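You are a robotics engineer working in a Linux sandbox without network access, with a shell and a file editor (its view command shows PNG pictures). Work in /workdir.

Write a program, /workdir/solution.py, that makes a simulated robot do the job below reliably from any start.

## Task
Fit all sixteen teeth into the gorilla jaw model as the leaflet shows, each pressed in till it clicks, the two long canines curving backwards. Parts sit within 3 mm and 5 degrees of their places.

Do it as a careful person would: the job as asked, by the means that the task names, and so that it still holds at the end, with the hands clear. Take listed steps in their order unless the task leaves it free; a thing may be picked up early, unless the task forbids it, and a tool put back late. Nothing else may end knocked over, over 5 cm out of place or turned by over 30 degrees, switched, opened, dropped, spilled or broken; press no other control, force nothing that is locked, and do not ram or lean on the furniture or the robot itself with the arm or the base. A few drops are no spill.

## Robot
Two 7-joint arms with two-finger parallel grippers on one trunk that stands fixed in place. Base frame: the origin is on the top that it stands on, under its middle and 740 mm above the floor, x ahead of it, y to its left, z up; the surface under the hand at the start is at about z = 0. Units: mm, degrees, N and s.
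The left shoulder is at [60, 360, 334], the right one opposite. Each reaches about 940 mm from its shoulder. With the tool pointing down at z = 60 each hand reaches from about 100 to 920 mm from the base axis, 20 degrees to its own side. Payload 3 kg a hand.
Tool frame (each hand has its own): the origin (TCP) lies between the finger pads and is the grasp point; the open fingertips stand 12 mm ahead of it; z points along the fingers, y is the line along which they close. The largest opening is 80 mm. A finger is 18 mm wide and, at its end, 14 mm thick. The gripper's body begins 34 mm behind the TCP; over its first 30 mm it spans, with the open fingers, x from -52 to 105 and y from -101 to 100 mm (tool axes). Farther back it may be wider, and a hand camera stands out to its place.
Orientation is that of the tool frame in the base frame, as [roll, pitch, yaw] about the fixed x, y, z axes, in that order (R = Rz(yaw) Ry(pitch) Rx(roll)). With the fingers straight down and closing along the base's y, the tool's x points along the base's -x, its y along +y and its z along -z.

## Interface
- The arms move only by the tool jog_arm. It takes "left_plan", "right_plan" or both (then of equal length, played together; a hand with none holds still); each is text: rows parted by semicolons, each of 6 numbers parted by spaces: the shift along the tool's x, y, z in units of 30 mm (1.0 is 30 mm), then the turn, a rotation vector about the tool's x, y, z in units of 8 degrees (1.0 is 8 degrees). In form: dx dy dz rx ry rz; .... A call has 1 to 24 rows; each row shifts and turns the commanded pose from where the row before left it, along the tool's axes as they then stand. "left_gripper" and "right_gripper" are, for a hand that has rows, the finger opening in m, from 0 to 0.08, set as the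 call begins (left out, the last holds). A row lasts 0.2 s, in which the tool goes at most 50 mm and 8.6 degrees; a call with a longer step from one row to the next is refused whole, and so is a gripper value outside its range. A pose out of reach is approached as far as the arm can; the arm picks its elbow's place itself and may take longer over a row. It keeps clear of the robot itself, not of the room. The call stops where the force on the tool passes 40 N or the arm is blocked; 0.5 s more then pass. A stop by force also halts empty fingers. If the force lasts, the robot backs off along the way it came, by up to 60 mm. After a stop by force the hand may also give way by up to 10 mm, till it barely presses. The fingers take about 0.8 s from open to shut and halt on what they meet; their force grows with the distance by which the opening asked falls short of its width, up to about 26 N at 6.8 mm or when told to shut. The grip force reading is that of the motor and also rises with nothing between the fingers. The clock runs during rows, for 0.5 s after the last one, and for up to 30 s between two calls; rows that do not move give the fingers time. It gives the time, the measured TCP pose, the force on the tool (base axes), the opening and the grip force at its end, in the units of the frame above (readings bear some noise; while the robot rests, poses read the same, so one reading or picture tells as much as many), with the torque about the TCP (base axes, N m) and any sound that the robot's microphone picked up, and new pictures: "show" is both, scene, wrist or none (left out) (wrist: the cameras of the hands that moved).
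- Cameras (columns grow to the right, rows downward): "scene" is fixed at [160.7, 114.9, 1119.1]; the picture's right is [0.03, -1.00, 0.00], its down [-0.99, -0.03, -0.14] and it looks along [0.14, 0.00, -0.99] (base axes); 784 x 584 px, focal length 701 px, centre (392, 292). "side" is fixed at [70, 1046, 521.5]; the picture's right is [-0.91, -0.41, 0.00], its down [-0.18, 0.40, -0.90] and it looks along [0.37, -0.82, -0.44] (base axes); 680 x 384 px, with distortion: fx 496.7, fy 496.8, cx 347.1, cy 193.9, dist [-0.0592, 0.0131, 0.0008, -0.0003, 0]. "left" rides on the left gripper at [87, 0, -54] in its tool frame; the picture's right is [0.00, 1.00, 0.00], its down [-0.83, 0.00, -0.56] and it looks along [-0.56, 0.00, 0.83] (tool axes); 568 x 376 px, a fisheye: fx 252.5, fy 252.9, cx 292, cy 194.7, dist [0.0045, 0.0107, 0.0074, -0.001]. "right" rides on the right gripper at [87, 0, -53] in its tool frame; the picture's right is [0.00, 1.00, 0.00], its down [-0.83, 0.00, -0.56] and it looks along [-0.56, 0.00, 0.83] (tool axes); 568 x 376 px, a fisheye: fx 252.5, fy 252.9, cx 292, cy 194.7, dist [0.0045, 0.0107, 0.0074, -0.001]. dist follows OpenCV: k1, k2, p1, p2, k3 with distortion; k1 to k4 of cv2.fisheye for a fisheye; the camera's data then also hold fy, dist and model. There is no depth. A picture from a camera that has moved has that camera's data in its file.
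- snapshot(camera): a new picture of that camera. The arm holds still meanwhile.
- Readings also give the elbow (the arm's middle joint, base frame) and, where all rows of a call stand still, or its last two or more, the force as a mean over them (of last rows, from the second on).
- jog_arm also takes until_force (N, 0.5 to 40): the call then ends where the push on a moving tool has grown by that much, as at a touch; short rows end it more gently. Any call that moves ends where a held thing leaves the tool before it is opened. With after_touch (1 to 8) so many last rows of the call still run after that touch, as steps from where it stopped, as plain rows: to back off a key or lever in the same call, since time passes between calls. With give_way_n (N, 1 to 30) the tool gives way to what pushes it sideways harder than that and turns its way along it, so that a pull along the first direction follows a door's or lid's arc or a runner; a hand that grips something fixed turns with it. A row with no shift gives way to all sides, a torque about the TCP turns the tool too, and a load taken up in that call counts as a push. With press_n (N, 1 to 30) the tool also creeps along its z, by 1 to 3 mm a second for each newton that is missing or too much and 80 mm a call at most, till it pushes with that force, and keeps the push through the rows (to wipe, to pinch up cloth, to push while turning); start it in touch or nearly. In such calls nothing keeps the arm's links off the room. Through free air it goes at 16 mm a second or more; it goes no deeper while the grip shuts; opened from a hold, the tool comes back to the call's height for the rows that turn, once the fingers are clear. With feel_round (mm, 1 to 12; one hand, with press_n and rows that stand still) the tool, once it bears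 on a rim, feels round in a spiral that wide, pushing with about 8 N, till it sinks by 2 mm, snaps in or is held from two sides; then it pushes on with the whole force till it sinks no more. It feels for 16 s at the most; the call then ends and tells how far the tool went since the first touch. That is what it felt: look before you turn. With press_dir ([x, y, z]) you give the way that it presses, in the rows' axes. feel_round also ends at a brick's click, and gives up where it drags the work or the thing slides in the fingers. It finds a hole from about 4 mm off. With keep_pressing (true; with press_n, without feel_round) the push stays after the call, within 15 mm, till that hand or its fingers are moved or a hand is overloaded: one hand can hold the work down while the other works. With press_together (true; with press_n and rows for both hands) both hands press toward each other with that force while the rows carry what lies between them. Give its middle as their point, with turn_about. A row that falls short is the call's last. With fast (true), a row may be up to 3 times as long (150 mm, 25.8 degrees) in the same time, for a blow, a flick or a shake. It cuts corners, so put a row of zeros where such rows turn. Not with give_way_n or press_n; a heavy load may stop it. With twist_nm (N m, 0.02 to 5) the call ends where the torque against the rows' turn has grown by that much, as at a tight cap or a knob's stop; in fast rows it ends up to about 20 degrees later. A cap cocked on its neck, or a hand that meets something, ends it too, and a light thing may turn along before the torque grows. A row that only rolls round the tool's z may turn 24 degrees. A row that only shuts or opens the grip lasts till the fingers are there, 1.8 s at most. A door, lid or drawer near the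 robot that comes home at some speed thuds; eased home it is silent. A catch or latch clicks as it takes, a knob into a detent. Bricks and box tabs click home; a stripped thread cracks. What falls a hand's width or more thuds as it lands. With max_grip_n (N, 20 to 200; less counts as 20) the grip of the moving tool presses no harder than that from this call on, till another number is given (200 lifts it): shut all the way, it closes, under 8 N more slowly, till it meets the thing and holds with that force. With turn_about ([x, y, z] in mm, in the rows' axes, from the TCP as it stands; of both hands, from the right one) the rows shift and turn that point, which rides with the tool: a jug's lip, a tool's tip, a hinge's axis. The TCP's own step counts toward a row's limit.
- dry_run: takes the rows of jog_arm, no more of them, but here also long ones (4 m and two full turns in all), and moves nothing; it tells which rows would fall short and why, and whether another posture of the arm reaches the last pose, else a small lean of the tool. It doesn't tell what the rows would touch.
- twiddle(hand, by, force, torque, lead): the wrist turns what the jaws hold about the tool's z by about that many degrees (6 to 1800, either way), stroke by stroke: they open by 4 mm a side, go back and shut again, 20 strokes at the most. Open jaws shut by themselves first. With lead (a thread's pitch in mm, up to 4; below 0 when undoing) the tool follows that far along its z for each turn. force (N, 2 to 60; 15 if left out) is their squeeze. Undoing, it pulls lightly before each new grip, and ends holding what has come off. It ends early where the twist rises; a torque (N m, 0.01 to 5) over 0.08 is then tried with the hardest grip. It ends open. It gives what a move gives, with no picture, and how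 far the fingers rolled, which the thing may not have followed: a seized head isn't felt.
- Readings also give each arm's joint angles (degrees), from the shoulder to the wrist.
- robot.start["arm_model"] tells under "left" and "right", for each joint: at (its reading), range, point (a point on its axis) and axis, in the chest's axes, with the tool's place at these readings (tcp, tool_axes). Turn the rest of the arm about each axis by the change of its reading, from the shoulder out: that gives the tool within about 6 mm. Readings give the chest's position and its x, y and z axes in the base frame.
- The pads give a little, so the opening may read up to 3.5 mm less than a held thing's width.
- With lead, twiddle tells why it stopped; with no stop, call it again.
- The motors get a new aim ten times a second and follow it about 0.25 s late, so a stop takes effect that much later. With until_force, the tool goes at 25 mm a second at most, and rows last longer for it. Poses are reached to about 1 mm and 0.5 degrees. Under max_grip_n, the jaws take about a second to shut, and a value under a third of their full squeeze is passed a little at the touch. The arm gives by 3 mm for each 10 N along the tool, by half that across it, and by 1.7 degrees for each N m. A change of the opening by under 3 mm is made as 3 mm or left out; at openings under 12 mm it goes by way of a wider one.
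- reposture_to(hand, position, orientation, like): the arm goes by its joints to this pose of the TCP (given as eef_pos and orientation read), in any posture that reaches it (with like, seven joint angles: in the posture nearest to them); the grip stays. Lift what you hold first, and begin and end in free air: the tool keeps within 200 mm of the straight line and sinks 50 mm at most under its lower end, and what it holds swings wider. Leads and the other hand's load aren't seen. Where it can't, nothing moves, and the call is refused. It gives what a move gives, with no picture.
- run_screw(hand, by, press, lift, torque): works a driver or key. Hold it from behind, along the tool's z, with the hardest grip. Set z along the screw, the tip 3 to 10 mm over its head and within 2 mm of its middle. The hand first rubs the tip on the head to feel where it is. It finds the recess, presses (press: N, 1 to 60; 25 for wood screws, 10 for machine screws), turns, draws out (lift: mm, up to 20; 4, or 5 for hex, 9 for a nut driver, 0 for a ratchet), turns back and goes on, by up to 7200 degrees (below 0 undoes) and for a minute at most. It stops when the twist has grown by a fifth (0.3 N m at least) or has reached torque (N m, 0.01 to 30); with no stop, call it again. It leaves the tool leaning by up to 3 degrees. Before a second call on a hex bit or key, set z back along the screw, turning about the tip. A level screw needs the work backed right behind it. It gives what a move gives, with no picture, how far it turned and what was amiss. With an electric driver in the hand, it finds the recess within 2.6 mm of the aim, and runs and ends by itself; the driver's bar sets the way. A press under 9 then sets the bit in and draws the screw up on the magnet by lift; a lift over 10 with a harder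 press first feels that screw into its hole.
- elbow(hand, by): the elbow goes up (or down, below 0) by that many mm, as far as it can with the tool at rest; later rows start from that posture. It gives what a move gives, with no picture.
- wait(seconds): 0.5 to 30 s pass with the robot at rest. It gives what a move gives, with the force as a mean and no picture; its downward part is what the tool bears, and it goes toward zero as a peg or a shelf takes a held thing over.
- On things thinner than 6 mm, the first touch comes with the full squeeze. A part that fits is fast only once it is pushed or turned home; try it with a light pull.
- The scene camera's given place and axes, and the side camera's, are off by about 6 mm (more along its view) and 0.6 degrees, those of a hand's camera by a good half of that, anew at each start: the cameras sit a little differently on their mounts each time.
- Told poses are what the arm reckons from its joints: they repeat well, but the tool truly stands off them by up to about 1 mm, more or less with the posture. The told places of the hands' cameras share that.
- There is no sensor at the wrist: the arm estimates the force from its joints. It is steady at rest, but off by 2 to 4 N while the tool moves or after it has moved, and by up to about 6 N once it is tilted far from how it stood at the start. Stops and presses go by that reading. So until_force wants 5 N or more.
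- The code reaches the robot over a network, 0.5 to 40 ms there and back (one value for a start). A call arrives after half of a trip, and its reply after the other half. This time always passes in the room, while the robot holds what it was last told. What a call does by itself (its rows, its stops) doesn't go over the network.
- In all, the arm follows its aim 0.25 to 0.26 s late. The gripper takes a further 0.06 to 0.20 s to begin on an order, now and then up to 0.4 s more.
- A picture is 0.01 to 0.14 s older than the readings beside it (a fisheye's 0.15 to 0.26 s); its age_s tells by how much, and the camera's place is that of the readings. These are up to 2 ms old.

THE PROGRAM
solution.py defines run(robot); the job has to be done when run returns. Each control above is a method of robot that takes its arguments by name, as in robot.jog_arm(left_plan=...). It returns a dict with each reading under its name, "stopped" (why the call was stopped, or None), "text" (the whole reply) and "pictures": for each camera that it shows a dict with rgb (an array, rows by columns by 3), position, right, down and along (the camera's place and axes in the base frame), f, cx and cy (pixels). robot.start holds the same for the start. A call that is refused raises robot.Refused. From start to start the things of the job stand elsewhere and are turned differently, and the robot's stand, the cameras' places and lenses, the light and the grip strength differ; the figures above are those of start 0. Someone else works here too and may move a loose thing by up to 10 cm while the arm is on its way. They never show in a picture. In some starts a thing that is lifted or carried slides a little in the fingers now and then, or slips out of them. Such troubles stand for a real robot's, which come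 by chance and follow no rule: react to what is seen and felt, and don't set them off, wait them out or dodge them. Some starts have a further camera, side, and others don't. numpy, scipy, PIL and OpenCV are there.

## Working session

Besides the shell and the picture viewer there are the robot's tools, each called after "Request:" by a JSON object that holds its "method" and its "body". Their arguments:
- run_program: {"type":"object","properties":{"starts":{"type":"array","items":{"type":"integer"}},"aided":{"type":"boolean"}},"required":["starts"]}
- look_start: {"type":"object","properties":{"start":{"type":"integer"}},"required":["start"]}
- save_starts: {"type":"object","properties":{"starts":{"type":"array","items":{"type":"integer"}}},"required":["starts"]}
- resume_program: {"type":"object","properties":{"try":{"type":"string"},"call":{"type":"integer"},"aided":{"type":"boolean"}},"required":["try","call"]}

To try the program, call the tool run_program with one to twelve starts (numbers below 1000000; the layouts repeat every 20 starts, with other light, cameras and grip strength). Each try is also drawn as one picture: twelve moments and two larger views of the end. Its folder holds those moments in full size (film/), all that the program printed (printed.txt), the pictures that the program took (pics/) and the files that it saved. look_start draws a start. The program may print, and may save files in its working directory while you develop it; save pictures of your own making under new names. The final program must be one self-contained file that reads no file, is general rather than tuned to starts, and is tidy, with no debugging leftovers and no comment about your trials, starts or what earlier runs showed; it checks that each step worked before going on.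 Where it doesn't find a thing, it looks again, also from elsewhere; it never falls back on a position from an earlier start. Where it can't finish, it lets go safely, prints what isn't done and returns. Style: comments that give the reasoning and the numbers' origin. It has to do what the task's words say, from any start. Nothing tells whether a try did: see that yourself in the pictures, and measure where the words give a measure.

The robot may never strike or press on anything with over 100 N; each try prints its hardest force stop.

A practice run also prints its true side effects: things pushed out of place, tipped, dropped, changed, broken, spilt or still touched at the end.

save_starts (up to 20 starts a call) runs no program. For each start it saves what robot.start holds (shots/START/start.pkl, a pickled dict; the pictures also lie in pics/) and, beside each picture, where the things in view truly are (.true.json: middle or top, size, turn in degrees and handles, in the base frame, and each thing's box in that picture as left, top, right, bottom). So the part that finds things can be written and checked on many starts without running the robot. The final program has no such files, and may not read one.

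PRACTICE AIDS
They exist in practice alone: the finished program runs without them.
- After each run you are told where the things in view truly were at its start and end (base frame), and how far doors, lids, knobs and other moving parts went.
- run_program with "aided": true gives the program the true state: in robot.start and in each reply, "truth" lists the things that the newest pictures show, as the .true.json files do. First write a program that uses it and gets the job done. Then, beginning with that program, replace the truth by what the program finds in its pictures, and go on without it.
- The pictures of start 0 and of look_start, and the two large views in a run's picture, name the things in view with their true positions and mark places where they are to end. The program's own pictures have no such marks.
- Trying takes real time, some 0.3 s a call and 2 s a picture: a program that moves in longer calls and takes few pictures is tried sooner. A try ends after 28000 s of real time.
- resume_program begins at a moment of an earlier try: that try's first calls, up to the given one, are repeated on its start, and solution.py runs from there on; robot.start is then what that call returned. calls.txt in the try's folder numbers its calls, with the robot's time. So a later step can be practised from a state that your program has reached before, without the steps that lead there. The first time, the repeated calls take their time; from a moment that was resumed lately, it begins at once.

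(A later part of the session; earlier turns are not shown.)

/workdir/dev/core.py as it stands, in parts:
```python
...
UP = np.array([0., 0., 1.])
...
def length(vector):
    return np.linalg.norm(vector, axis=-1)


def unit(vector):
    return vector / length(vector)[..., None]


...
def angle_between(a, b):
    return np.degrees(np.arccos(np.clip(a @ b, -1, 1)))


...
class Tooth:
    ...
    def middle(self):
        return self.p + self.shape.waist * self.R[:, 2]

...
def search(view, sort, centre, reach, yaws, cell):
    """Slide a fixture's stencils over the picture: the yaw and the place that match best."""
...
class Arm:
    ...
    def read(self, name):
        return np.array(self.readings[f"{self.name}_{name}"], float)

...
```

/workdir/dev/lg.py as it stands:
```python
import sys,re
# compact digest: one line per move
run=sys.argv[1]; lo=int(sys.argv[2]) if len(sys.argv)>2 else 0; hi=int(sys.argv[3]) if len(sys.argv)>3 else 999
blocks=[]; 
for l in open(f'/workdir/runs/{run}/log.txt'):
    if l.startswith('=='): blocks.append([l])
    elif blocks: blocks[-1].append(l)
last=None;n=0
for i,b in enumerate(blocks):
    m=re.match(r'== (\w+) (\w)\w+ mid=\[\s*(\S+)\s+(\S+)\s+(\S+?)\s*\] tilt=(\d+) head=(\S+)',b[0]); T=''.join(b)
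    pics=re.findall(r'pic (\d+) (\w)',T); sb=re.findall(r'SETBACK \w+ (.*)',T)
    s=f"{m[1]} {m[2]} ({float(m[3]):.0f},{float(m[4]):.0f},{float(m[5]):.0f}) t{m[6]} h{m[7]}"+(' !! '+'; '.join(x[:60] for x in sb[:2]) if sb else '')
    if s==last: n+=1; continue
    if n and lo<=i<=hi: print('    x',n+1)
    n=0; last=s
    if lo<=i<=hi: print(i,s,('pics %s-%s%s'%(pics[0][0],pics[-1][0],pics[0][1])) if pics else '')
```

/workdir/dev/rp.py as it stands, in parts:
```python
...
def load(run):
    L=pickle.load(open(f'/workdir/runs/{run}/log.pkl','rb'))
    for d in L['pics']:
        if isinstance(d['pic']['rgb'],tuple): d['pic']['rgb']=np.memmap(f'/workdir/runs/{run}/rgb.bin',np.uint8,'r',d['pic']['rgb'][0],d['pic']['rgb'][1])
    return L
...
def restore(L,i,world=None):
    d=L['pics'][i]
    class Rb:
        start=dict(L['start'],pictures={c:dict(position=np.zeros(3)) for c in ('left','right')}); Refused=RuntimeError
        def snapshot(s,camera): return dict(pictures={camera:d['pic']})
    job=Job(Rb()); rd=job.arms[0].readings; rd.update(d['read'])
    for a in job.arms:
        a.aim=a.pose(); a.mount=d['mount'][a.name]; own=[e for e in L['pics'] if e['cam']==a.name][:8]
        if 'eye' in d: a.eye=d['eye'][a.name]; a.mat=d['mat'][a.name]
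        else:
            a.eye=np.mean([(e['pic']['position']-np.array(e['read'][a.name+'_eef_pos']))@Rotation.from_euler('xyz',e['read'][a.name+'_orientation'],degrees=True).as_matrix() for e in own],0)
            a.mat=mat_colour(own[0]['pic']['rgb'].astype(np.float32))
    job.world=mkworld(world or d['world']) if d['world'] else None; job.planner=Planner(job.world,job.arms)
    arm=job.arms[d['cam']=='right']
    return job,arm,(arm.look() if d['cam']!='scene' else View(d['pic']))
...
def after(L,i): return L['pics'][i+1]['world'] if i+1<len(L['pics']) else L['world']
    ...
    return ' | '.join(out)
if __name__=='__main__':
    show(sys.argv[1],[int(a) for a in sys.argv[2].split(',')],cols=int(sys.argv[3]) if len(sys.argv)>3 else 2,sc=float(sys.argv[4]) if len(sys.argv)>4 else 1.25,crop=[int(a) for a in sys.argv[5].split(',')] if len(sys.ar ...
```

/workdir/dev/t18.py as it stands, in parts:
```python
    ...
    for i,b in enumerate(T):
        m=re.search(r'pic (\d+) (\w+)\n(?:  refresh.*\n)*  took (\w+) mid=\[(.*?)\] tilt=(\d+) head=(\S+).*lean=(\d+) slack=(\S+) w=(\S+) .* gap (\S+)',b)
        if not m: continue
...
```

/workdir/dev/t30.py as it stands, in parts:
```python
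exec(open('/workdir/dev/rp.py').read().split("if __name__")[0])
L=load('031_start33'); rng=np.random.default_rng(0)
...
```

```bash
cd /workdir && for r in 63 60 68; do echo "--- $r"; grep -n "stop=[^N]" runs/032_start$r/log.txt | cut -c1-260 | head -12; done; grep -n -i "force" runs/032_start63/calls.txt | grep -v until_force | head; ls runs/032_start63; python dev/lg.py 032_start63 | grep -n "drag\|!!"
```

```text
--- 63
454:   [731] jog_arm left p=[322.9 388.9  30.5] F=[-0.6 -2.2  1.7] gap=0.0 heard=None stop=stopped in row 2 (left hand): the force on the tool changed by as much as was asked; the commanded pose now lies on the row's line, as far along as the tool got
456:   [733] jog_arm left p=[317.1 409.1  30.6] F=[-0.4 -4.6  2.9] gap=0.0 heard=None stop=stopped in row 9 (left hand): the force on the tool passed its limit at 106 N (the readings are from after the stop); the commanded pose is now the measured one
467:   [745] jog_arm left p=[321.8 397.5  30.2] F=[-0.7 -1.7  8.8] gap=0.0 heard=None stop=stopped in row 2 (left hand): the force on the tool changed by as much as was asked; the commanded pose now lies on the row's line, as far along as the tool got
469:   [747] jog_arm left p=[317.5 422.6  30.1] F=[-0.1 -1.8 -0.2] gap=0.0 heard=None stop=stopped in row 11 (left hand): the force on the tool passed its limit at 41 N (the readings are from after the stop); the commanded pose is now the measured one
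487:   [763] jog_arm left p=[323.  399.5  30.5] F=[ 1.4 -0.4  3.4] gap=0.0 heard=None stop=stopped in row 2 (left hand): the force on the tool changed by as much as was asked; the commanded pose now lies on the row's line, as far along as the tool got
489:   [765] jog_arm left p=[317.  423.4  30.9] F=[ 0.7 -0.8  2. ] gap=2.1 heard=None stop=stopped in row 11 (left hand): the force on the tool passed its limit at 86 N (the readings are from after the stop); the commanded pose is now the measured one
500:   [777] jog_arm left p=[319.1 412.4  30.1] F=[ 0.8 -2.3  2.9] gap=0.0 heard=None stop=stopped in row 2 (left hand): the force on the tool changed by as much as was asked; the commanded pose now lies on the row's line, as far along as the tool got
577:   [895] jog_arm left p=[339.7 423.5  35.9] F=[ 0.8 -2.2  1.3] gap=0.0 heard=None stop=stopped in row 2 (left hand): the force on the tool changed by as much as was asked; the commanded pose now lies on the row's line, as far along as the tool got
590:   [908] jog_arm left p=[341.3 472.   35. ] F=[-0.3 -2.9  1.1] gap=0.0 heard=None stop=stopped in row 2 (left hand): the force on the tool passed its limit at 40 N (the readings are from after the stop); the commanded pose is now the measured one
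--- 60
185:   [345] jog_arm left p=[289.2 569.6  16.7] F=[ 0.5 -0.2  1.1] gap=25.6 heard=None stop=stopped in row 2 (left hand): the force on the tool changed by as much as was asked; the commanded pose now lies on the row's line, as far along as the tool got
318:   [570] jog_arm left p=[482.3 355.9  36.7] F=[-0.6 -0.6  2.9] gap=36.7 heard=None stop=stopped in row 2 (left hand): the force on the tool changed by as much as was asked; the commanded pose now lies on the row's line, as far along as the tool got
325:   [577] jog_arm left p=[483.3 355.9  35.4] F=[ 1.  -1.3  1. ] gap=36.7 heard=None stop=stopped in row 2 (left hand): the force on the tool passed its limit at 40 N (the readings are from after the stop); the commanded pose is now the measured one
--- 68
61:   [85] jog_arm right p=[315.4 273.6  38.5] F=[0.4 2.5 1.4] gap=0.0 heard=None stop=stopped in row 10 (right hand): the force on the tool passed its limit at 40 N (the readings are from after the stop); the commanded pose is now the measured one
483:   [796] jog_arm left p=[320.1 629.6  25.6] F=[0.3 2.1 1.4] gap=12.9 heard=None stop=stopped in row 2 (left hand): the force on the tool changed by as much as was asked; the commanded pose now lies on the row's line, as far along as the tool got
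calls.txt
film
film.png
log.pkl
log.txt
pics
printed.txt
rgb.bin
solution.py
23:22 shift i (458,530,8) t86 h-74 !! from close by, there is no room to take the incisor pics 59-59l
35:34 drag i (323,386,8) t86 h83 pics 80-81l
36:35 drag i (325,395,8) t86 h81 pics 82-83l
37:36 shift i (325,397,8) t87 h87 !! from close by, there is no room to take the incisor pics 84-84l
38:37 drag i (325,398,8) t85 h88 pics 85-86l
39:38 drag i (324,409,8) t86 h85 pics 87-88l
45:44 drag c (344,432,12) t97 h97 pics 99-100l
46:45 drag c (348,480,12) t96 h95 pics 101-102l
```

```bash
cd /workdir && python dev/lg.py 032_start39 | cut -c1-170
```

```text
0 drag i (361,91,8) t96 h24 pics 18-19r
1 shift i (359,105,8) t86 h11 pics 20-20l
2 stand_up m (492,-169,14) t64 h-73 pics 21-22r
3 fit m (375,177,35) t0 h0 pics 23-24r
4 stand_up m (302,155,14) t70 h1 pics 25-26r
5 fit m (384,276,34) t0 h0 pics 27-28r
6 shift m (273,-304,13) t67 h-105 !! from close by, there is no room to take the molar pics 29-29r
7 shift m (511,-38,14) t65 h-93 pics 30-30l
8 stand_up m (590,300,14) t65 h57 pics 31-32l
9 fit m (323,-175,34) t0 h0 pics 33-34l
10 shift m (467,161,16) t67 h143 pics 35-35r
11 stand_up m (530,120,16) t67 h113 pics 36-37r
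12 fit m (384,276,35) t0 h0 pics 38-39r
13 shift m (396,417,13) t65 h16 pics 40-40l
14 stand_up m (380,480,13) t65 h16 !! the tooth slipped out pics 41-67l
15 shift m (273,-304,13) t64 h-104 pics 68-68r
16 stand_up m (290,-540,13) t64 h-104 pics 69-70r
17 fit m (374,176,35) t0 h0 !! no move; no move pics 71-116r
18 stand_up p (388,-409,11) t79 h-123 pics 117-118r
19 fit p (430,220,34) t0 h0 pics 119-120r
20 shift p (495,-77,10) t78 h174 pics 121-121l
21 stand_up p (500,-150,10) t78 h-126 pics 122-123l
22 fit p (430,220,34) t0 h0 pics 124-125r
23 shift p (406,366,10) t79 h-97 !! the tooth slipped out pics 126-127l
24 stand_up p (511,348,11) t77 h63 pics 128-129l
25 fit p (430,220,34) t0 h0 pics 130-131l
26 shift p (278,-207,10) t78 h-107 pics 132-132l
27 stand_up p (500,-180,10) t78 h-137 pics 133-134l
28 fit p (430,220,34) t0 h0 pics 135-137l
29 stand_up i (560,209,8) t86 h11 !! the tooth slipped out pics 138-139l
30 stand_up i (464,-417,8) t87 h-38 pics 140-141r
31 fit i (436,271,34) t0 h0 pics 142-143r
32 stand_up i (545,263,8) t85 h149 pics 144-145r
33 fit i (436,271,34) t0 h0 pics 146-147r
34 stand_up i (319,-410,8) t85 h17 pics 148-149r
35 fit i (316,-276,34) t0 h0 pics 150-151l
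36 shift i (468,389,8) t93 h-132 pics 152-152l
37 stand_up i (530,450,8) t93 h18 pics 153-154l
38 fit i (424,170,34) t0 h0 pics 155-157l
39 stand_up c (470,-284,12) t95 h-125 pics 158-159r
40 fit c (378,225,35) t0 h0 pics 160-161r
41 stand_up c (265,237,12) t96 h56 !! the tooth slipped out; no move pics 162-242r
```

```bash
cd /workdir && sed -n 444,505p runs/032_start63/log.txt | cut -c1-200; python dev/rp.py 032_start63 80,81,82,83,85,86 2 1.25
```

```text
   [722] jog_arm right p=[280.6 142.9 144.3] F=[ 1.  -0.5  0. ] gap=23.5 heard=None stop=None
   [723] reposture_to right p=[500.2 -95.6 218.6] F=[0.7 0.2 0.1] gap=23.5 heard=None stop=None
   [724] reposture_to right p=[ 526.7 -392.6  281.5] F=[ 0.1  0.8 -0.7] gap=23.5 heard=None stop=None
   [725] reposture_to right p=[ 380.  -619.7  330.4] F=[ 0.6  1.8 -1.2] gap=23.5 heard=None stop=None
   [726] reposture_to left p=[347.6 399.7 144.7] F=[ 1.3 -1.3  1. ] gap=48.3 heard=None stop=None
   [727] jog_arm left p=[322.4 388.6  76.9] F=[ 1.1 -2.7  1.4] gap=80.0 heard=None stop=None
   [728] pic 80 left
  refresh Rack True [-0.2  0.1  0.2] -0.03
   [729] jog_arm left p=[322.4 388.6  76.9] F=[ 1.2 -2.7  1.5] gap=0.0 heard=None stop=None
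   [730] jog_arm left p=[322.4 388.6  76.9] F=[ 1.2 -2.7  1.4] gap=0.0 heard=None stop=None
   [731] jog_arm left p=[322.9 388.9  30.5] F=[-0.6 -2.2  1.7] gap=0.0 heard=None stop=stopped in row 2 (left hand): the force on the tool changed by as much as was asked; the commanded pose now lies 
   [732] jog_arm left p=[323.1 388.9  30.2] F=[ 1.4 -3.4  9.6] gap=0.0 heard=None stop=None
   [733] jog_arm left p=[317.1 409.1  30.6] F=[-0.4 -4.6  2.9] gap=0.0 heard=None stop=stopped in row 9 (left hand): the force on the tool passed its limit at 106 N (the readings are from after the st
   [734] jog_arm left p=[317.3 408.7  60.1] F=[ 0.7 -2.2 -1.4] gap=0.0 heard=None stop=None
   [739] pic 81 left
  refresh Rack True [-0.2  0.3 -0.1] 0.08
== drag incisor mid=[325.2 394.9   7.6] tilt=86 head=81 floor=0.0 trust=0.96 fail=1 t=1311 cpu=199 MB=343
   [740] reposture_to left p=[327.1 400.5 145.4] F=[ 1.8 -2.8  1.9] gap=79.8 heard=None stop=None
   [741] jog_arm left p=[321.  397.9  77.5] F=[ 0.9 -1.4  0.5] gap=79.8 heard=None stop=None
   [742] pic 82 left
  refresh Rack True [ 0.  -0.2 -0. ] -0.04
   [743] jog_arm left p=[321.  398.   77.5] F=[ 0.6 -1.5  0.4] gap=0.0 heard=None stop=None
   [744] jog_arm left p=[321.  398.   77.5] F=[ 0.6 -1.5  0.4] gap=0.0 heard=None stop=None
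   [745] jog_arm left p=[321.8 397.5  30.2] F=[-0.7 -1.7  8.8] gap=0.0 heard=None stop=stopped in row 2 (left hand): the force on the tool changed by as much as was asked; the commanded pose now lies 
   [746] jog_arm left p=[322.  397.8  30.2] F=[-0.9 -2.4 10. ] gap=0.0 heard=None stop=None
   [747] jog_arm left p=[317.5 422.6  30.1] F=[-0.1 -1.8 -0.2] gap=0.0 heard=None stop=stopped in row 11 (left hand): the force on the tool passed its limit at 41 N (the readings are from after the st
   [748] jog_arm left p=[317.2 422.6  59.9] F=[ 0.6 -2.9 -1.3] gap=0.0 heard=None stop=None
   [752] pic 83 left
  refresh Rack True [-0.3  0.4  0.1] 0.10
== shift incisor mid=[325.3 397.2   7.6] tilt=87 head=87 floor=0.0 trust=0.92 fail=1 t=1340 cpu=206 MB=343
   [755] pic 84 left
  refresh Rack True [ 0.8 -0.3 -0.1] -0.09
!! SETBACK advance from close by, there is no room to take the incisor
PRINT Beginning anew: from close by, there is no room to take the incisor.
== drag incisor mid=[325.2 397.5   7.8] tilt=85 head=88 floor=0.0 trust=1.53 fail=2 t=1347 cpu=216 MB=343
   [756] jog_arm left p=[321.1 393.6 115.9] F=[ 1.4 -3.2 -0.7] gap=79.8 heard=None stop=None
   [757] jog_arm left p=[348.3 397.1 144.9] F=[ 0.2 -2.2 -0.8] gap=79.8 heard=None stop=None
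   [758] reposture_to left p=[343.1 408.9 145.4] F=[ 0.4 -2.6  0.4] gap=79.8 heard=None stop=None
   [759] jog_arm left p=[322.9 399.6  77.9] F=[ 2.2 -1.7  0.8] gap=79.8 heard=None stop=None
   [760] pic 85 left
  refresh Rack True [-0.5 -0.3 -0.1] -0.03
   [761] jog_arm left p=[322.9 399.7  77.9] F=[ 2.1 -1.7  0.8] gap=0.0 heard=None stop=None
   [762] jog_arm left p=[322.9 399.7  77.9] F=[ 2.1 -1.7  0.7] gap=0.0 heard=None stop=None
   [763] jog_arm left p=[323.  399.5  30.5] F=[ 1.4 -0.4  3.4] gap=0.0 heard=None stop=stopped in row 2 (left hand): the force on the tool changed by as much as was asked; the commanded pose now lies 
   [764] jog_arm left p=[323.  399.5  30.4] F=[ 0.3 -0.1 21.8] gap=0.0 heard=None stop=None
   [765] jog_arm left p=[317.  423.4  30.9] F=[ 0.7 -0.8  2. ] gap=2.1 heard=None stop=stopped in row 11 (left hand): the force on the tool passed its limit at 86 N (the readings are from after the st
   [766] jog_arm left p=[316.6 423.3  60.7] F=[ 1.3 -3.  -1.4] gap=0.0 heard=None stop=None
   [771] pic 86 left
  refresh Rack True [-0.2  0.4  0.1] 0.10
== drag incisor mid=[323.8 408.9   7.6] tilt=86 head=85 floor=0.0 trust=0.83 fail=1 t=1381 cpu=227 MB=343
   [772] reposture_to left p=[320.7 412.8 145.2] F=[ 1.6 -2.  -0.1] gap=80.0 heard=None stop=None
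   [773] jog_arm left p=[319.4 412.3  77.2] F=[ 0.  -2.3  1.9] gap=80.0 heard=None stop=None
   [774] pic 87 left
  refresh Rack True [ 0.3  0.  -0.1] -0.16
   [775] jog_arm left p=[319.4 412.3  77.1] F=[ 0.  -2.2  1.9] gap=0.0 heard=None stop=None
   [776] jog_arm left p=[319.4 412.3  77.1] F=[ 0.  -2.2  1.8] gap=0.0 heard=None stop=None
   [777] jog_arm left p=[319.1 412.4  30.1] F=[ 0.8 -2.3  2.9] gap=0.0 heard=None stop=stopped in row 2 (left hand): the force on the tool changed by as much as was asked; the commanded pose now lies 
   [778] jog_arm left p=[319.4 412.5  30. ] F=[-0.5 -4.   9.9] gap=0.0 heard=None stop=None
   [779] jog_arm left p=[309.6 450.6  27.2] F=[ 1.1 -4.1  0.8] gap=0.0 heard=None stop=None
   [780] jog_arm left p=[309.6 451.5  57.6] F=[ 0.7 -2.3 -0.3] gap=0.0 heard=None stop=None
   [784] pic 88 left
  refresh Rack True [-0.4  0.1  0.1] 0.15
```

View /workdir/v/o.png

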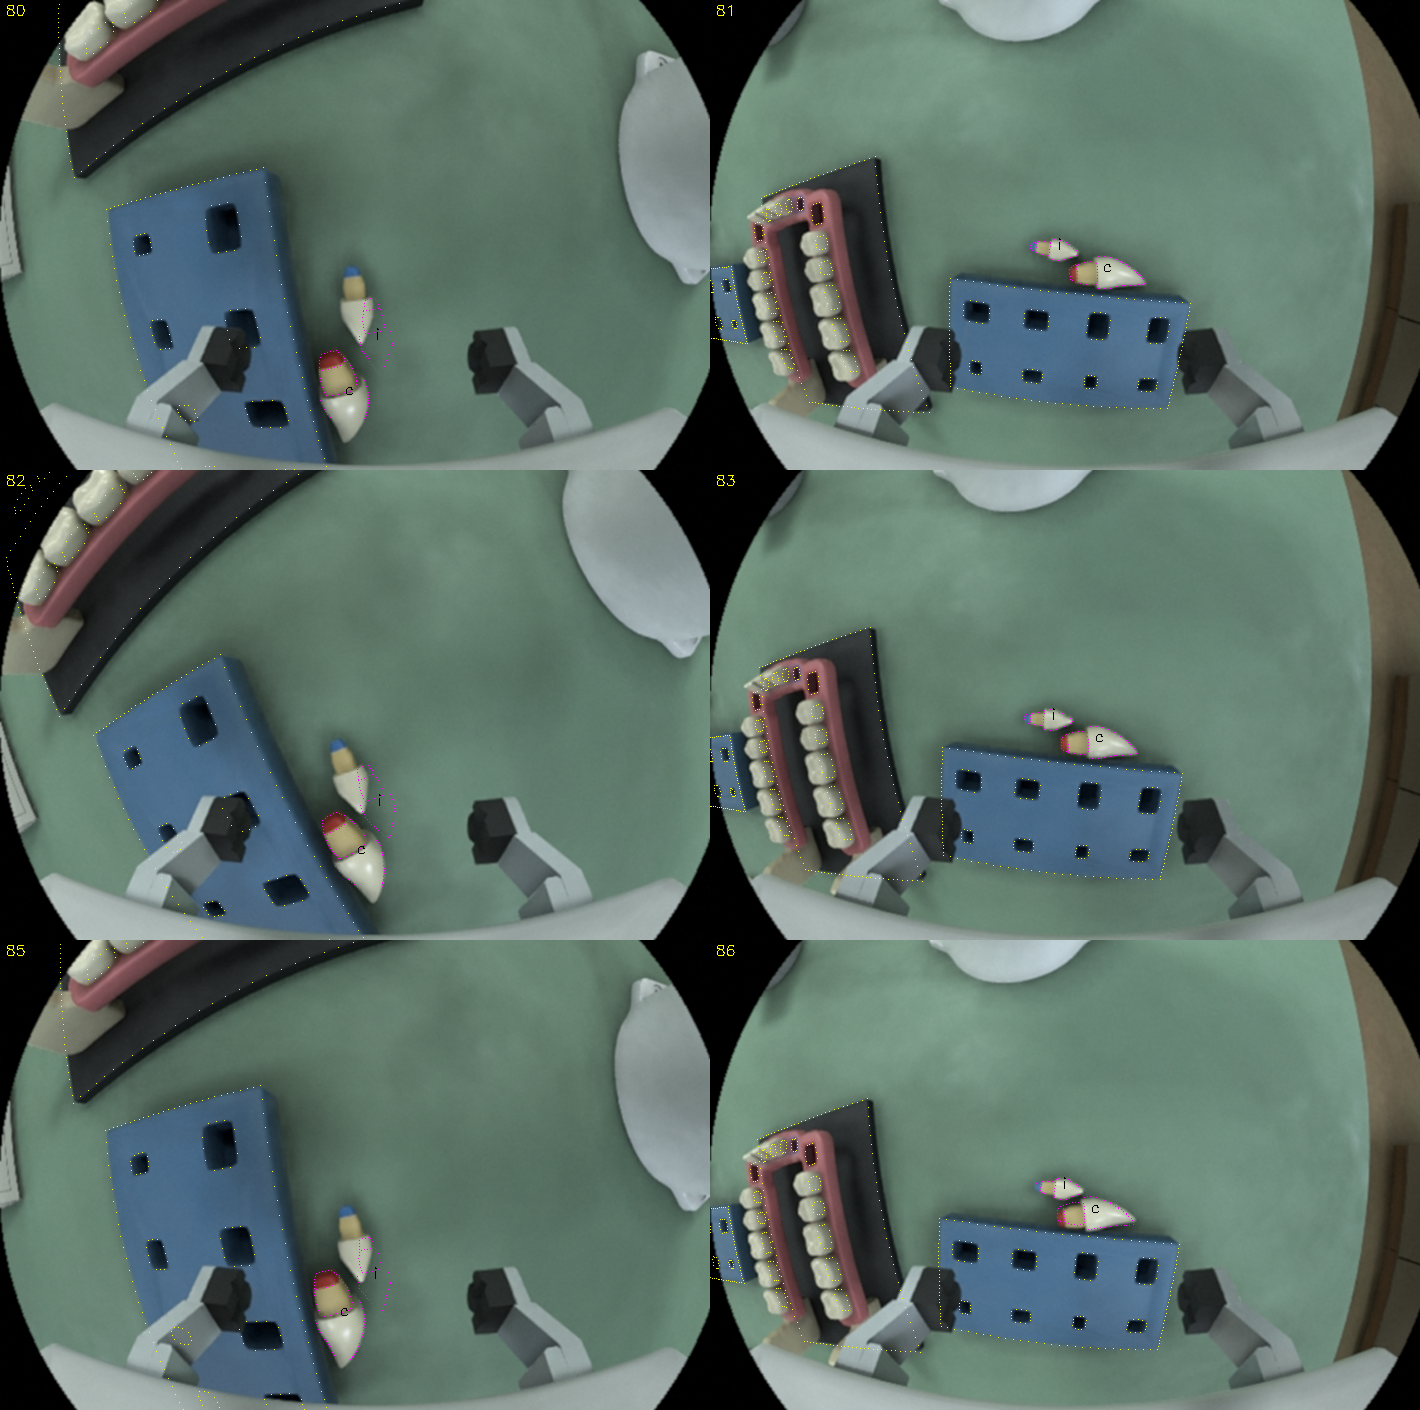

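```bash
cd /workdir && cat > dev/t31.py <<'EOF'
import re,glob,os
exec(open('/workdir/dev/rp.py').read().split("if __name__")[0])
for f in sorted(glob.glob('/workdir/runs/0[23]*/log.txt')):
    run=f.split('/')[-2]
    if run<sys.argv[1]: continue
    T=open(f).read()
    if '== drag' not in T: continue
    try: L=pickle.load(open(f.replace('.txt','.pkl'),'rb'))
    except Exception: continue
    for b in T.split('\n== ')[1:]:
        if not b.startswith('drag'): continue
        m=re.match(r'drag (\w)\w+ mid=\[(.*?)\] tilt=(\d+) head=(\S+)',b); mid=np.array(m[2].split(),float)
        ls=b.split('\n'); J=[(i,re.search(r'p=\[(.*?)\] F=\[(.*?)\] gap=(\S+) heard=\S+ stop=(.*)',l)) for i,l in enumerate(ls) if 'jog_arm' in l]
        J=[(i,np.array(x[1].split(),float),np.array(x[2].split(),float),float(x[3]),x[4]) for i,x in J]
        k=[n for n in range(1,len(J)-1) if J[n][1][2]<50 and J[n-1][1][2]<50 and length((J[n][1]-J[n-1][1])[:2])>4 and J[n][3]<8]
        if not k: continue
        n=k[0]; pics=[int(re.search(r'pic (\d+)',l)[1]) for l in ls[:J[n][0]] if ' pic ' in l]; later=[int(re.search(r'pic (\d+)',l)[1]) for l in ls[J[n][0]:] if ' pic ' in l]
        d=L['pics'][pics[-1]]; R=Rotation.from_euler('xyz',d['read'][d['cam']+'_orientation'],degrees=True).as_matrix()
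        way=(J[n][1]-J[n-1][1])[:2]; moved=np.nan
        if later:
            A=after(L,later[-1]); c=[Tooth(*t) for t in A['teeth'] if t[0][0]==m[1]]
            if c: t=min(c,key=lambda t:length(t.middle[:2]-mid[:2]-way/2)); moved=length((t.middle-mid)[:2])
        fs=re.search(r'limit at (\d+)',J[n][4]); h=float(m[4])
        print(run,m[1],'lean %2.0f'%angle_between(-R[:,2],UP),'Fz %4.1f'%J[n-1][2][2],'along %.1f'%abs(unit(way)@[np.cos(np.radians(h)),np.sin(np.radians(h))]),'way.x %4.1f'%(unit(way)@unit(R[:2,0])),'hand %2.0f'%length(way),'tooth %2.0f'%moved,'endF',J[n][2],'STOP '+fs[1] if fs else '')
EOF
python dev/t31.py 020; grep -h -o "limit at [0-9]* N" runs/0[23]*/log.txt | sort | uniq -c
```

```text
024_start16 i lean 60 Fz  5.9 along 0.1 way.x -1.0 hand 41 tooth nan endF [ 0.4  0.  -0.5] 
026_start16 i lean 60 Fz  5.6 along 0.1 way.x -1.0 hand 41 tooth nan endF [ 0.1  0.5 -1.1] 
026_start16 i lean 60 Fz  2.8 along 0.4 way.x -1.0 hand 41 tooth nan endF [ 1.2  0.3 -1.7] 
027_start27 i lean  0 Fz  4.2 along 1.0 way.x  0.5 hand 40 tooth 35 endF [ 1.4 -2.1  3.3] 
027_start35 i lean 15 Fz 10.5 along 1.0 way.x -1.0 hand 39 tooth 28 endF [ -5.7 -15.3  24. ] 
027_start36 i lean 60 Fz  6.2 along 0.6 way.x -0.9 hand 39 tooth  1 endF [0.9 1.1 2.3] 
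027_start36 i lean 60 Fz  6.0 along 0.5 way.x -0.9 hand 39 tooth 13 endF [0.9 1.5 2.1] 
027_start36 i lean 60 Fz  6.6 along 0.7 way.x -1.0 hand 41 tooth  4 endF [1.9 0.5 3.1] 
027_start36 i lean 60 Fz  6.0 along 0.5 way.x -0.9 hand 40 tooth  6 endF [1.2 1.4 1.9] 
027_start36 i lean 60 Fz  6.5 along 0.5 way.x -0.9 hand 40 tooth  6 endF [1.6 1.  2.6] 
027_start37 m lean  0 Fz  5.3 along 0.8 way.x  0.5 hand 40 tooth 28 endF [ 0.4 -3.1 -2.4] 
027_start37 m lean  0 Fz  4.6 along 0.8 way.x -0.3 hand 40 tooth 40 endF [ 0.  -0.1  5.7] 
027_start37 m lean  0 Fz  5.1 along 1.0 way.x  0.2 hand 38 tooth 38 endF [ 1.  -2.6  5.7] 
027_start37 m lean  0 Fz  4.2 along 0.0 way.x -0.0 hand 39 tooth 39 endF [3.2 1.3 4.7] 
027_start37 m lean  0 Fz  5.3 along 0.9 way.x  0.0 hand 39 tooth 39 endF [-0.3 -5.5  6.3] 
027_start37 m lean  0 Fz  3.1 along 0.5 way.x  0.2 hand 39 tooth 40 endF [ 2.4 -3.3  2.9] 
027_start37 m lean  0 Fz  8.6 along 0.2 way.x  0.0 hand 38 tooth 40 endF [-1.   1.5  7. ] 
027_start37 m lean 15 Fz -0.8 along 0.5 way.x -1.0 hand 41 tooth 37 endF [ 0.1 -0.5 -0.2] 
027_start37 m lean 15 Fz  0.3 along 0.1 way.x -0.7 hand 39 tooth 23 endF [-0.8 -0.3  0.4] 
027_start37 m lean 15 Fz  0.7 along 1.0 way.x -1.0 hand 40 tooth 41 endF [ 1.3 -1.9 -0.5] 
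027_start37 m lean 15 Fz -0.2 along 0.1 way.x -0.9 hand 40 tooth 33 endF [ 0.4 -1.9 -1.3] 
027_start40 p lean 30 Fz -0.1 along 0.4 way.x -0.7 hand 39 tooth 24 endF [ 0.3 -3.9 -1.3] 
027_start43 c lean 30 Fz  7.0 along 1.0 way.x -0.9 hand 39 tooth 44 endF [0.9 1.6 1.3] 
027_start43 c lean 30 Fz  1.6 along 1.0 way.x -1.0 hand 40 tooth 50 endF [0.8 2.6 0.3] 
027_start48 c lean  0 Fz  4.1 along 1.0 way.x -0.5 hand 38 tooth 26 endF [-1.   0.9  6.6] 
030_start26 i lean 45 Fz  3.8 along 0.3 way.x -0.9 hand 39 tooth 36 endF [3.6 1.6 5.8] 
030_start26 c lean 15 Fz  0.5 along 0.5 way.x -1.0 hand 40 tooth 41 endF [ 1.5 -2.1  0.1] 
030_start57 c lean 30 Fz  0.2 along 1.0 way.x -1.0 hand 39 tooth 43 endF [-0.5  0.8 -1.5] 
031_start30 m lean 15 Fz  6.5 along 1.0 way.x -1.0 hand 41 tooth  2 endF [-0.9 -0.3  0.9] 
031_start30 m lean 15 Fz  5.2 along 1.0 way.x -1.0 hand 41 tooth  1 endF [0.2 0.  0.5] 
031_start30 m lean 15 Fz  3.9 along 1.0 way.x -1.0 hand 38 tooth 26 endF [-3.2 -1.  13.1] 
031_start33 i lean 45 Fz  5.5 along 0.4 way.x -1.0 hand 40 tooth 40 endF [ 1.6 -3.3  6.1] 
031_start33 c lean 30 Fz  0.1 along 0.6 way.x -1.0 hand 40 tooth 45 endF [ 0.4  0.5 -0.1] 
031_start44 i lean 15 Fz  7.4 along 0.9 way.x -0.9 hand 39 tooth 12 endF [-0.4  1.4  0.3] 
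031_start67 i lean 15 Fz  4.8 along 0.8 way.x -0.7 hand 40 tooth 16 endF [-0.1 -0.1 -0.6] 
031_start77 c lean 30 Fz -0.1 along 0.8 way.x -0.7 hand 40 tooth 36 endF [-0.8 -1.4 -1.7] 
032_start38 i lean  0 Fz  6.5 along 1.0 way.x  0.9 hand 39 tooth 31 endF [ 2.7 -5.   6.6] 
032_start39 i lean 30 Fz  7.2 along 0.4 way.x -1.0 hand 39 tooth 14 endF [-1.5  2.1 -2.2] 
032_start53 i lean 45 Fz  7.3 along 0.3 way.x -1.0 hand 42 tooth 14 endF [ 0.6 -0.2  1.1] 
032_start53 c lean 30 Fz  1.1 along 0.6 way.x -0.9 hand 40 tooth 41 endF [ 0.7 -1.6  1.2] 
032_start56 i lean 60 Fz  6.0 along 0.4 way.x -1.0 hand 42 tooth 15 endF [-0.2  0.3 -0.6] 
032_start56 i lean 60 Fz -0.3 along 0.0 way.x -1.0 hand 41 tooth 19 endF [-0.4 -1.9  5.2] 
032_start60 p lean 15 Fz  8.4 along 1.0 way.x -0.9 hand 39 tooth 31 endF [-2.9  7.5 11.6] 
032_start63 i lean 30 Fz  9.6 along 0.9 way.x -0.9 hand 21 tooth  9 endF [-0.4 -4.6  2.9] STOP 106
032_start63 i lean 30 Fz 10.0 along 0.9 way.x -0.8 hand 25 tooth  2 endF [-0.1 -1.8 -0.2] STOP 41
032_start63 i lean 30 Fz 21.8 along 1.0 way.x -0.9 hand 25 tooth 11 endF [ 0.7 -0.8  2. ] STOP 86
032_start63 i lean 30 Fz  9.9 along 0.9 way.x -0.7 hand 39 tooth 11 endF [ 1.1 -4.1  0.8] 
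032_start63 c lean 30 Fz  8.3 along 1.0 way.x -0.7 hand 41 tooth 48 endF [ 0.1 -4.6  1.4] 
032_start63 c lean 30 Fz  6.9 along 1.0 way.x -1.0 hand 40 tooth 49 endF [ 1.2 -4.6  0.1] 
032_start66 c lean 15 Fz  3.7 along 1.0 way.x -1.0 hand 40 tooth 41 endF [5.  2.8 5.9] 
032_start68 c lean 15 Fz  7.4 along 1.0 way.x -0.9 hand 39 tooth  8 endF [-3.2  0.5  5.9] 
032_start68 c lean 15 Fz  8.5 along 1.0 way.x -0.9 hand 22 tooth 11 endF [0.4 2.5 1.4] STOP 40
032_start68 c lean 15 Fz  7.3 along 1.0 way.x -1.0 hand 41 tooth 46 endF [-2.7  1.7 -0.5] 
032_start68 p lean 30 Fz  7.0 along 1.0 way.x -0.7 hand 37 tooth 12 endF [-0.4  0.  -0.2] 
032_start68 p lean 45 Fz  0.5 along 0.8 way.x -0.9 hand 39 tooth 37 endF [-2.9  1.8 -0.8] 
032_start68 p lean 30 Fz  0.8 along 0.2 way.x -0.8 hand 38 tooth 32 endF [-5.2  1.7  7.5] 
      1 limit at 106 N
      3 limit at 40 N
      1 limit at 41 N
      1 limit at 49 N
      1 limit at 62 N
      1 limit at 86 N
```

```bash
cd /workdir && grep -B3 "limit at \(49\|62\) N" runs/0[23]*/log.txt | cut -c1-190; echo; grep -B6 -A2 "left the tool" runs/032_start39/log.txt | cut -c1-230; grep -n "reposture\|jog_arm" runs/032_start39/calls.txt | sed -n 1,3p | cut -c1-200
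```

```text
runs/027_start37/log.txt-  refresh Jaw True [0. 0. 0.] 0.00
runs/027_start37/log.txt-  refresh Rack True [-1.8  0.5 -0.3] 0.41
runs/027_start37/log.txt-  took molar mid=[ 473.9 -133.7   13.7] tilt=65 head=175 floor=0.0 trust=1.62 fail=1 right p=[ 477.1 -134.    20. ] lean=0 slack=5.5 w=32.4 cost=7.2 drop=0.0 gap 31.
runs/027_start37/log.txt:   [232] jog_arm right p=[ 478.5 -133.4   29.4] F=[-1.5 -2.3  2.2] gap=25.8 heard=None stop=stopped in row 2 (right hand): the force on the tool passed its limit at 
--
runs/027_start48/log.txt-   [309] pic 42 left
runs/027_start48/log.txt-  refresh Rack True [0. 0. 0.] 0.00
runs/027_start48/log.txt-  took molar mid=[300.2 497.1  13.9] tilt=64 head=-97 floor=0.0 trust=1.57 fail=1 left p=[301.5 499.8  22.8] lean=30 slack=5.5 w=34.8 cost=8.0 drop=0.0 gap 32.0 
runs/027_start48/log.txt:   [317] jog_arm left p=[347.2 600.2  31. ] F=[-2.3  3.   5.8] gap=16.3 heard=None stop=stopped in row 2 (left hand): the force on the tool passed its limit at 62 N 

== shift molar mid=[396.2 417.1  13.2] tilt=65 head=16 floor=0.0 trust=0.90 fail=1 t=525 cpu=106 MB=339
   [291] pic 40 left
  took molar mid=[395.3 417.3  13.5] tilt=65 head=16 floor=0.0 trust=1.51 fail=1 left p=[395.3 417.5  22.8] lean=30 slack=5.5 w=30.7 cost=6.8 drop=0.0 gap 29.1 
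== stand_up molar mid=[380.  480.   13.2] tilt=65 head=16 floor=0.0 trust=0.50 fail=2 t=562 cpu=112 MB=339
   [304] pic 41 left
  took molar mid=[379.6 479.6  13.7] tilt=65 head=15 floor=0.0 trust=1.60 fail=2 left p=[382.5 480.3  16.7] lean=35 slack=5.5 w=29.0 cost=3.6 drop=0.0 gap 27.8 
   [310] reposture_to left p=[391.1 497.9 190.6] F=[ 1.1  0.  -0.1] gap=0.0 heard=thud stop=stopped (left hand): the held thing left the tool; the commanded pose is now the measured one
  SHORT 310 left aim [391.1 497.9 190.6] is [391.1 497.9 190.6] turn [0. 0. 0.] q [-20.1  -3.8  -1.2 143.6  -3.2  66.8  -2.3] | time_s: 579.6 left_eef_pos: [391.1, 497.9, 190.6] left_orientation: [179.0, -26.7, -162.7] left_contac
!! SETBACK advance the tooth slipped out
--
   [749] jog_arm right p=[234.1  20.4  66.6] F=[-1.1  0.3  2.8] gap=21.9 heard=None stop=None
   [750] jog_arm right p=[234.1  20.5  65.6] F=[-0.7  1.2 -0.3] gap=29.9 heard=None stop=None
== shift premolar mid=[405.8 366.5  10.5] tilt=79 head=-97 floor=0.0 trust=0.99 fail=1 t=1320 cpu=206 MB=340
   [757] pic 126 left
  refresh Rack True [-0.1  0.2  0.8] 0.11
  took premolar mid=[406.1 366.3  10.5] tilt=79 head=-97 floor=0.0 trust=1.27 fail=1 left p=[406.1 366.3  21.9] lean=15 slack=5.5 w=23.2 cost=8.2 drop=0.0 gap 21.8 
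   [765] jog_arm left p=[559.6 330.1  72.2] F=[2.  0.9 0.4] gap=0.0 heard=None stop=stopped in row 3 (left hand): the held thing left the tool; the commanded pose is now the measured one
  SHORT 765 left aim [559.6 330.1  72.2] is [559.6 330.1  72.2] turn [0. 0. 0.] q [  0.4  24.1   1.5 126.7   9.   43.   17.1] | time_s: 1352.3 left_eef_pos: [559.6, 330.1, 72.2] left_orientation: [-179.4, -15.1, -157.5] left_conta
!! SETBACK advance the tooth slipped out
--
   [865] pic 137 left
  refresh Jaw True [-1.2 -0.6  0.2] 0.07
  inspected 9
== stand_up incisor mid=[560.3 209.4   7.6] tilt=86 head=11 floor=0.0 trust=1.38 fail=1 t=1516 cpu=229 MB=340
   [868] pic 138 left
  took incisor mid=[560.2 209.7   7.5] tilt=87 head=11 floor=0.0 trust=1.55 fail=1 left p=[563.1 210.3  16.5] lean=45 slack=5.5 w=17.0 cost=7.1 drop=0.0 gap 15.7 
   [875] reposture_to left p=[497.3 227.3 156.3] F=[ 2.   0.6 -1.1] gap=0.0 heard=thud stop=stopped (left hand): the held thing left the tool; the commanded pose is now the measured one
  SHORT 875 left aim [497.3 227.3 156.3] is [497.3 227.3 156.3] turn [0. 0. 0.] q [  5.4  10.1   2.5 134.   33.5  57.5 -75.9] | time_s: 1535.8 left_eef_pos: [497.3, 227.3, 156.3] left_orientation: [-149.9, 12.6, 123.3] left_contac
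!! SETBACK advance the tooth slipped out
--
   [1097] jog_arm right p=[214.2  17.2  68.2] F=[-6.2 -7.6 20.7] gap=22.7 heard=snap stop=None
   [1098] jog_arm right p=[214.2  17.1  68.2] F=[-0.7  0.   2.9] gap=22.7 heard=None stop=None
   [1099] jog_arm right p=[214.2  17.1  68.2] F=[-0.1  1.9 -1. ] gap=30.7 heard=None stop=None
== stand_up canine mid=[264.7 236.9  11.5] tilt=96 head=56 floor=0.0 trust=1.47 fail=1 t=1897 cpu=255 MB=340
   [1106] pic 162 right
  took canine mid=[264.6 236.7  11.6] tilt=96 head=55 floor=0.0 trust=1.37 fail=1 right p=[266.3 239.1  16.7] lean=35 slack=5.5 w=26.3 cost=13.7 drop=0.0 gap 25.1 
   [1114] jog_arm right p=[322.  232.8 140.2] F=[-0.2  1.5  1.1] gap=0.0 heard=thud stop=stopped in row 6 (right hand): the held thing left the tool; the commanded pose is now the measured one
  SHORT 1114 right aim [322.  232.8 140.2] is [322.  232.8 140.2] turn [0. 0. 0.] q [ 47.3  54.3  19.1  66.3   8.1  93.1 -56.7] | time_s: 1919.6 left_eef_pos: [380.4, 619.2, 330.2] left_orientation: [-179.8, -0.1, 179.9] left_cont
!! SETBACK advance the tooth slipped out
1:1 1.2 s jog_arm
2:2 2.3 s jog_arm
3:3 4.5 s reposture_to
```

```bash
cd /workdir && for f in runs/0[23]*/log.txt; do n=$(grep -c "left the tool" $f); m=$(grep -c "SETBACK.*slipped" $f); c=$(grep -c "^  took" $f); [ $m -gt 0 ] && echo "$f left=$n slipped=$m takes=$c"; done; ls runs/0[23]*/log.txt | wc -l; grep -h "left the tool" runs/0[23]*/log.txt | grep -v SHORT| cut -c1-130
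```

```text
runs/020_start16/log.txt left=2 slipped=1 takes=2
runs/027_start27/log.txt left=3 slipped=3 takes=40
runs/027_start37/log.txt left=2 slipped=2 takes=42
runs/027_start40/log.txt left=1 slipped=1 takes=41
runs/027_start43/log.txt left=1 slipped=1 takes=41
runs/027_start48/log.txt left=1 slipped=1 takes=42
runs/029_start1/log.txt left=1 slipped=1 takes=19
runs/030_start25/log.txt left=3 slipped=3 takes=42
runs/030_start57/log.txt left=1 slipped=1 takes=46
runs/031_start30/log.txt left=2 slipped=2 takes=45
runs/031_start33/log.txt left=2 slipped=1 takes=44
runs/031_start67/log.txt left=2 slipped=2 takes=44
runs/031_start77/log.txt left=2 slipped=2 takes=47
runs/032_start39/log.txt left=4 slipped=4 takes=40
runs/032_start66/log.txt left=1 slipped=1 takes=44
38
   [97] jog_arm left p=[379.7 449.4  38.6] F=[-0.4 -0.4 -0.9] gap=0.0 heard=None stop=stopped in row 2 (left hand): the held thing
   [111] reposture_to left p=[372.  407.8 158.6] F=[-0.8 -0.6  2.3] gap=0.0 heard=thud stop=stopped (left hand): the held thing le
   [250] reposture_to right p=[ 259.4 -359.6  144.5] F=[ 0.7 -0.4  1.6] gap=0.0 heard=None stop=stopped (right hand): the held thi
   [1206] jog_arm left p=[458.8 451.4 116.2] F=[ 2.3  1.5 -1.6] gap=0.0 heard=None stop=stopped in row 4 (left hand): the held thi
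   [1276] jog_arm left p=[499.  450.7  71.4] F=[2.6 1.5 0. ] gap=0.0 heard=None stop=stopped in row 3 (left hand): the held thing 
   [385] reposture_to right p=[545.4 -84.5 143.2] F=[-0.9 -2.7 -0.3] gap=0.0 heard=None stop=stopped (right hand): the held thing 
   [948] jog_arm right p=[291.3 292.4 109.3] F=[-0.7 -1.  -0.2] gap=0.0 heard=None stop=stopped in row 4 (right hand): the held th
   [333] reposture_to left p=[339.2 556.  144.1] F=[-1.8 -2.1 -0.7] gap=0.0 heard=thud stop=stopped (left hand): the held thing le
   [731] reposture_to left p=[ 519.6 -220.   145.8] F=[ 1.4  0.8 -0.5] gap=0.0 heard=thud stop=stopped (left hand): the held thing
   [299] jog_arm left p=[291.5 478.5  70.6] F=[-0.9  1.8 -0.2] gap=0.0 heard=None stop=stopped in row 2 (left hand): the held thin
   [371] reposture_to right p=[381.    7.  150.4] F=[ 1.  -0.4 -0.5] gap=0.0 heard=thud stop=stopped (right hand): the held thing 
   [328] jog_arm left p=[ 560.5 -150.    76.1] F=[ 1.   1.2 -1. ] gap=0.0 heard=None stop=stopped in row 3 (left hand): the held t
   [358] reposture_to right p=[ 606.4 -257.4  141.8] F=[-0.5  1.3 -0.5] gap=0.0 heard=thud stop=stopped (right hand): the held thi
   [723] jog_arm left p=[380.4 629.3  73. ] F=[ 2.4  1.4 -0.8] gap=0.0 heard=thud stop=stopped in row 3 (left hand): the held thin
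   [224] jog_arm right p=[ 476.4 -135.    75.6] F=[ 0.8 -0.5 -0.4] gap=0.0 heard=None stop=stopped in row 3 (right hand): the held
   [445] reposture_to left p=[465.4 414.  143.7] F=[ 1.4 -0.7  0.6] gap=0.0 heard=thud stop=stopped (left hand): the held thing le
   [809] jog_arm left p=[561.1 359.1  73.5] F=[ 0.4 -1.2  2.5] gap=0.0 heard=thud stop=stopped in row 3 (left hand): the held thin
   [554] jog_arm right p=[ 528.2 -451.2   33.9] F=[-0.9  2.4  5.1] gap=10.2 heard=None stop=stopped in row 2 (right hand): the hel
   [1956] reposture_to left p=[473.6 418.6 145.2] F=[0.  2.4 1.8] gap=0.0 heard=None stop=stopped (left hand): the held thing left
   [432] reposture_to right p=[ 529.8 -413.5  145.1] F=[ 2.7  0.7 -0.8] gap=0.0 heard=thud stop=stopped (right hand): the held thi
   [509] jog_arm right p=[ 473.  -397.3   72.2] F=[ 2.9  0.2 -0.9] gap=0.0 heard=thud stop=stopped in row 3 (right hand): the held
   [287] jog_arm left p=[ 436.2 -293.   116.3] F=[-0.2  1.3  0.8] gap=0.0 heard=None stop=stopped in row 3 (left hand): the held t
   [923] jog_arm right p=[587.  299.4 124.3] F=[-1.1 -1.5  0.3] gap=0.0 heard=None stop=stopped in row 5 (right hand): the held th
   [310] reposture_to left p=[391.1 497.9 190.6] F=[ 1.1  0.  -0.1] gap=0.0 heard=thud stop=stopped (left hand): the held thing le
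   [765] jog_arm left p=[559.6 330.1  72.2] F=[2.  0.9 0.4] gap=0.0 heard=None stop=stopped in row 3 (left hand): the held thing l
   [875] reposture_to left p=[497.3 227.3 156.3] F=[ 2.   0.6 -1.1] gap=0.0 heard=thud stop=stopped (left hand): the held thing le
   [1114] jog_arm right p=[322.  232.8 140.2] F=[-0.2  1.5  1.1] gap=0.0 heard=thud stop=stopped in row 6 (right hand): the held t
   [818] jog_arm right p=[227.7 -88.  136.2] F=[-0.3 -1.4  1.5] gap=0.0 heard=None stop=stopped in row 5 (right hand): the held th
```

```bash
cd /workdir && cat > dev/t32.py <<'EOF'
import re,glob,os
exec(open('/workdir/dev/rp.py').read().split("if __name__")[0])
out=[]
for f in sorted(glob.glob('/workdir/runs/0[23]*/log.txt')):
    run=f.split('/')[-2]; T=open(f).read()
    if 'left the tool' not in T or run<'027': continue
    L=pickle.load(open(f.replace('.txt','.pkl'),'rb')); B=T.split('\n== ')[1:]
    for n,b in enumerate(B):
        m=re.search(r'(\w+) (left|right) p=\[(.*?)\] F=.*heard=(\S+) stop=.*left the tool',b)
        if not m: continue
        kind=b.split()[1]; p=np.array(m[3].split(),float)
        pb=[int(x) for x in re.findall(r'pic (\d+)',b[:m.start()])]; pa=[int(x) for x in re.findall(r'pic (\d+)',b[m.end():])]
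        before=[Tooth(*t) for t in after(L,pb[-1])['teeth']]; A=after(L,pa[-1]) if pa else after(L,pb[-1])
        new=[t for t in (Tooth(*t) for t in A['teeth']) if t.kind==kind and t.trust>.3 and all(o.kind!=kind or length(o.middle-t.middle)>15 for o in before)]
        t=min(new,key=lambda t:length(t.middle-p),default=None)
        out.append((p[2],f"{run} {b.split()[0]:8s} {kind[0]} {m[1][:3]} at {p} span {np.array(A['span'])} -> "+(f"{t.middle} dist {length((t.middle-p)[:2]):.0f}" if t else '?')))
for _,s in sorted(out): print(s)
EOF
python dev/t32.py; sed -n 300,312p runs/032_start39/calls.txt
```

```text
031_start33 shift    p jog at [ 528.2 -451.2   33.9] span [-645.  615.] -> ?
027_start48 shift    m jog at [291.5 478.5  70.6] span [-495.  765.] -> [299.9 496.6  13.5] dist 20
027_start27 shift    c jog at [499.  450.7  71.4] span [-600.  675.] -> [526.8 489.3  13.4] dist 48
031_start67 shift    p jog at [ 473.  -397.3   72.2] span [-585.  660.] -> [ 466.9 -389.9   10.5] dist 10
032_start39 shift    p jog at [559.6 330.1  72.2] span [-645.  615.] -> [510.7 347.6  10.6] dist 52
030_start25 shift    i jog at [380.4 629.3  73. ] span [-480.  765.] -> [376.3 663.3   7.6] dist 34
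031_start30 shift    i jog at [561.1 359.1  73.5] span [-525.  720.] -> [446.5 317.6   8.5] dist 122
030_start57 shift    m jog at [ 476.4 -135.    75.6] span [-630.  615.] -> [ 477.3 -136.3   13.5] dist 2
030_start25 shift    m jog at [ 560.5 -150.    76.1] span [-480.  765.] -> [ 511.6 -224.7   13.5] dist 89
027_start37 shift    i jog at [291.3 292.4 109.3] span [-630.  615.] -> [319.7 338.3   8.6] dist 54
027_start27 stand_up c jog at [458.8 451.4 116.2] span [-600.  675.] -> [418.7 455.7  13.3] dist 40
031_start77 fit      m jog at [ 436.2 -293.   116.3] span [-630.  615.] -> [ 435.7 -293.5   34.8] dist 1
031_start77 stand_up c jog at [587.  299.4 124.3] span [-630.  615.] -> [585.8 349.6  12.1] dist 50
032_start66 stand_up c jog at [227.7 -88.  136.2] span [-525.  720.] -> [ 162.7 -204.2   12. ] dist 133
032_start39 stand_up c jog at [322.  232.8 140.2] span [-645.  615.] -> [140.8 414.7  12.1] dist 257
030_start25 stand_up m rep at [ 606.4 -257.4  141.8] span [-480.  765.] -> [594.  -99.3  14.7] dist 159
027_start37 stand_up m rep at [545.4 -84.5 143.2] span [-630.  615.] -> [591.3 -37.3  16.1] dist 66
031_start30 stand_up p rep at [465.4 414.  143.7] span [-525.  720.] -> [576.1 574.9  10.6] dist 195
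027_start40 shift    m rep at [339.2 556.  144.1] span [-480.  765.] -> [292.5 616.4  13.6] dist 76
027_start27 shift    m rep at [ 259.4 -359.6  144.5] span [-585.  660.] -> ?
031_start67 shift    p rep at [ 529.8 -413.5  145.1] span [-585.  660.] -> [ 404.7 -349.8   10.6] dist 140
031_start33 stand_up c rep at [473.6 418.6 145.2] span [-645.  615.] -> [393.2 458.3  12.2] dist 90
027_start43 shift    i rep at [ 519.6 -220.   145.8] span [-480.  765.] -> [ 510.4 -223.2    7.6] dist 10
029_start1 stand_up m rep at [381.    7.  150.4] span [-675.  555.] -> [434.2  63.8  13.5] dist 78
032_start39 stand_up i rep at [497.3 227.3 156.3] span [-645.  615.] -> [544.5 261.7   7.7] dist 58
032_start39 stand_up m rep at [391.1 497.9 190.6] span [-645.  615.] -> ?
300 561.8 s jog_arm
301 566.0 s jog_arm
302 567.0 s reposture_to
303 568.7 s jog_arm
304 568.8 s snapshot
305 571.6 s jog_arm
306 572.3 s jog_arm
307 574.8 s jog_arm
308 576.6 s jog_arm
309 578.2 s jog_arm
310 579.6 s reposture_to
311 581.1 s jog_arm
312 582.8 s reposture_to
```

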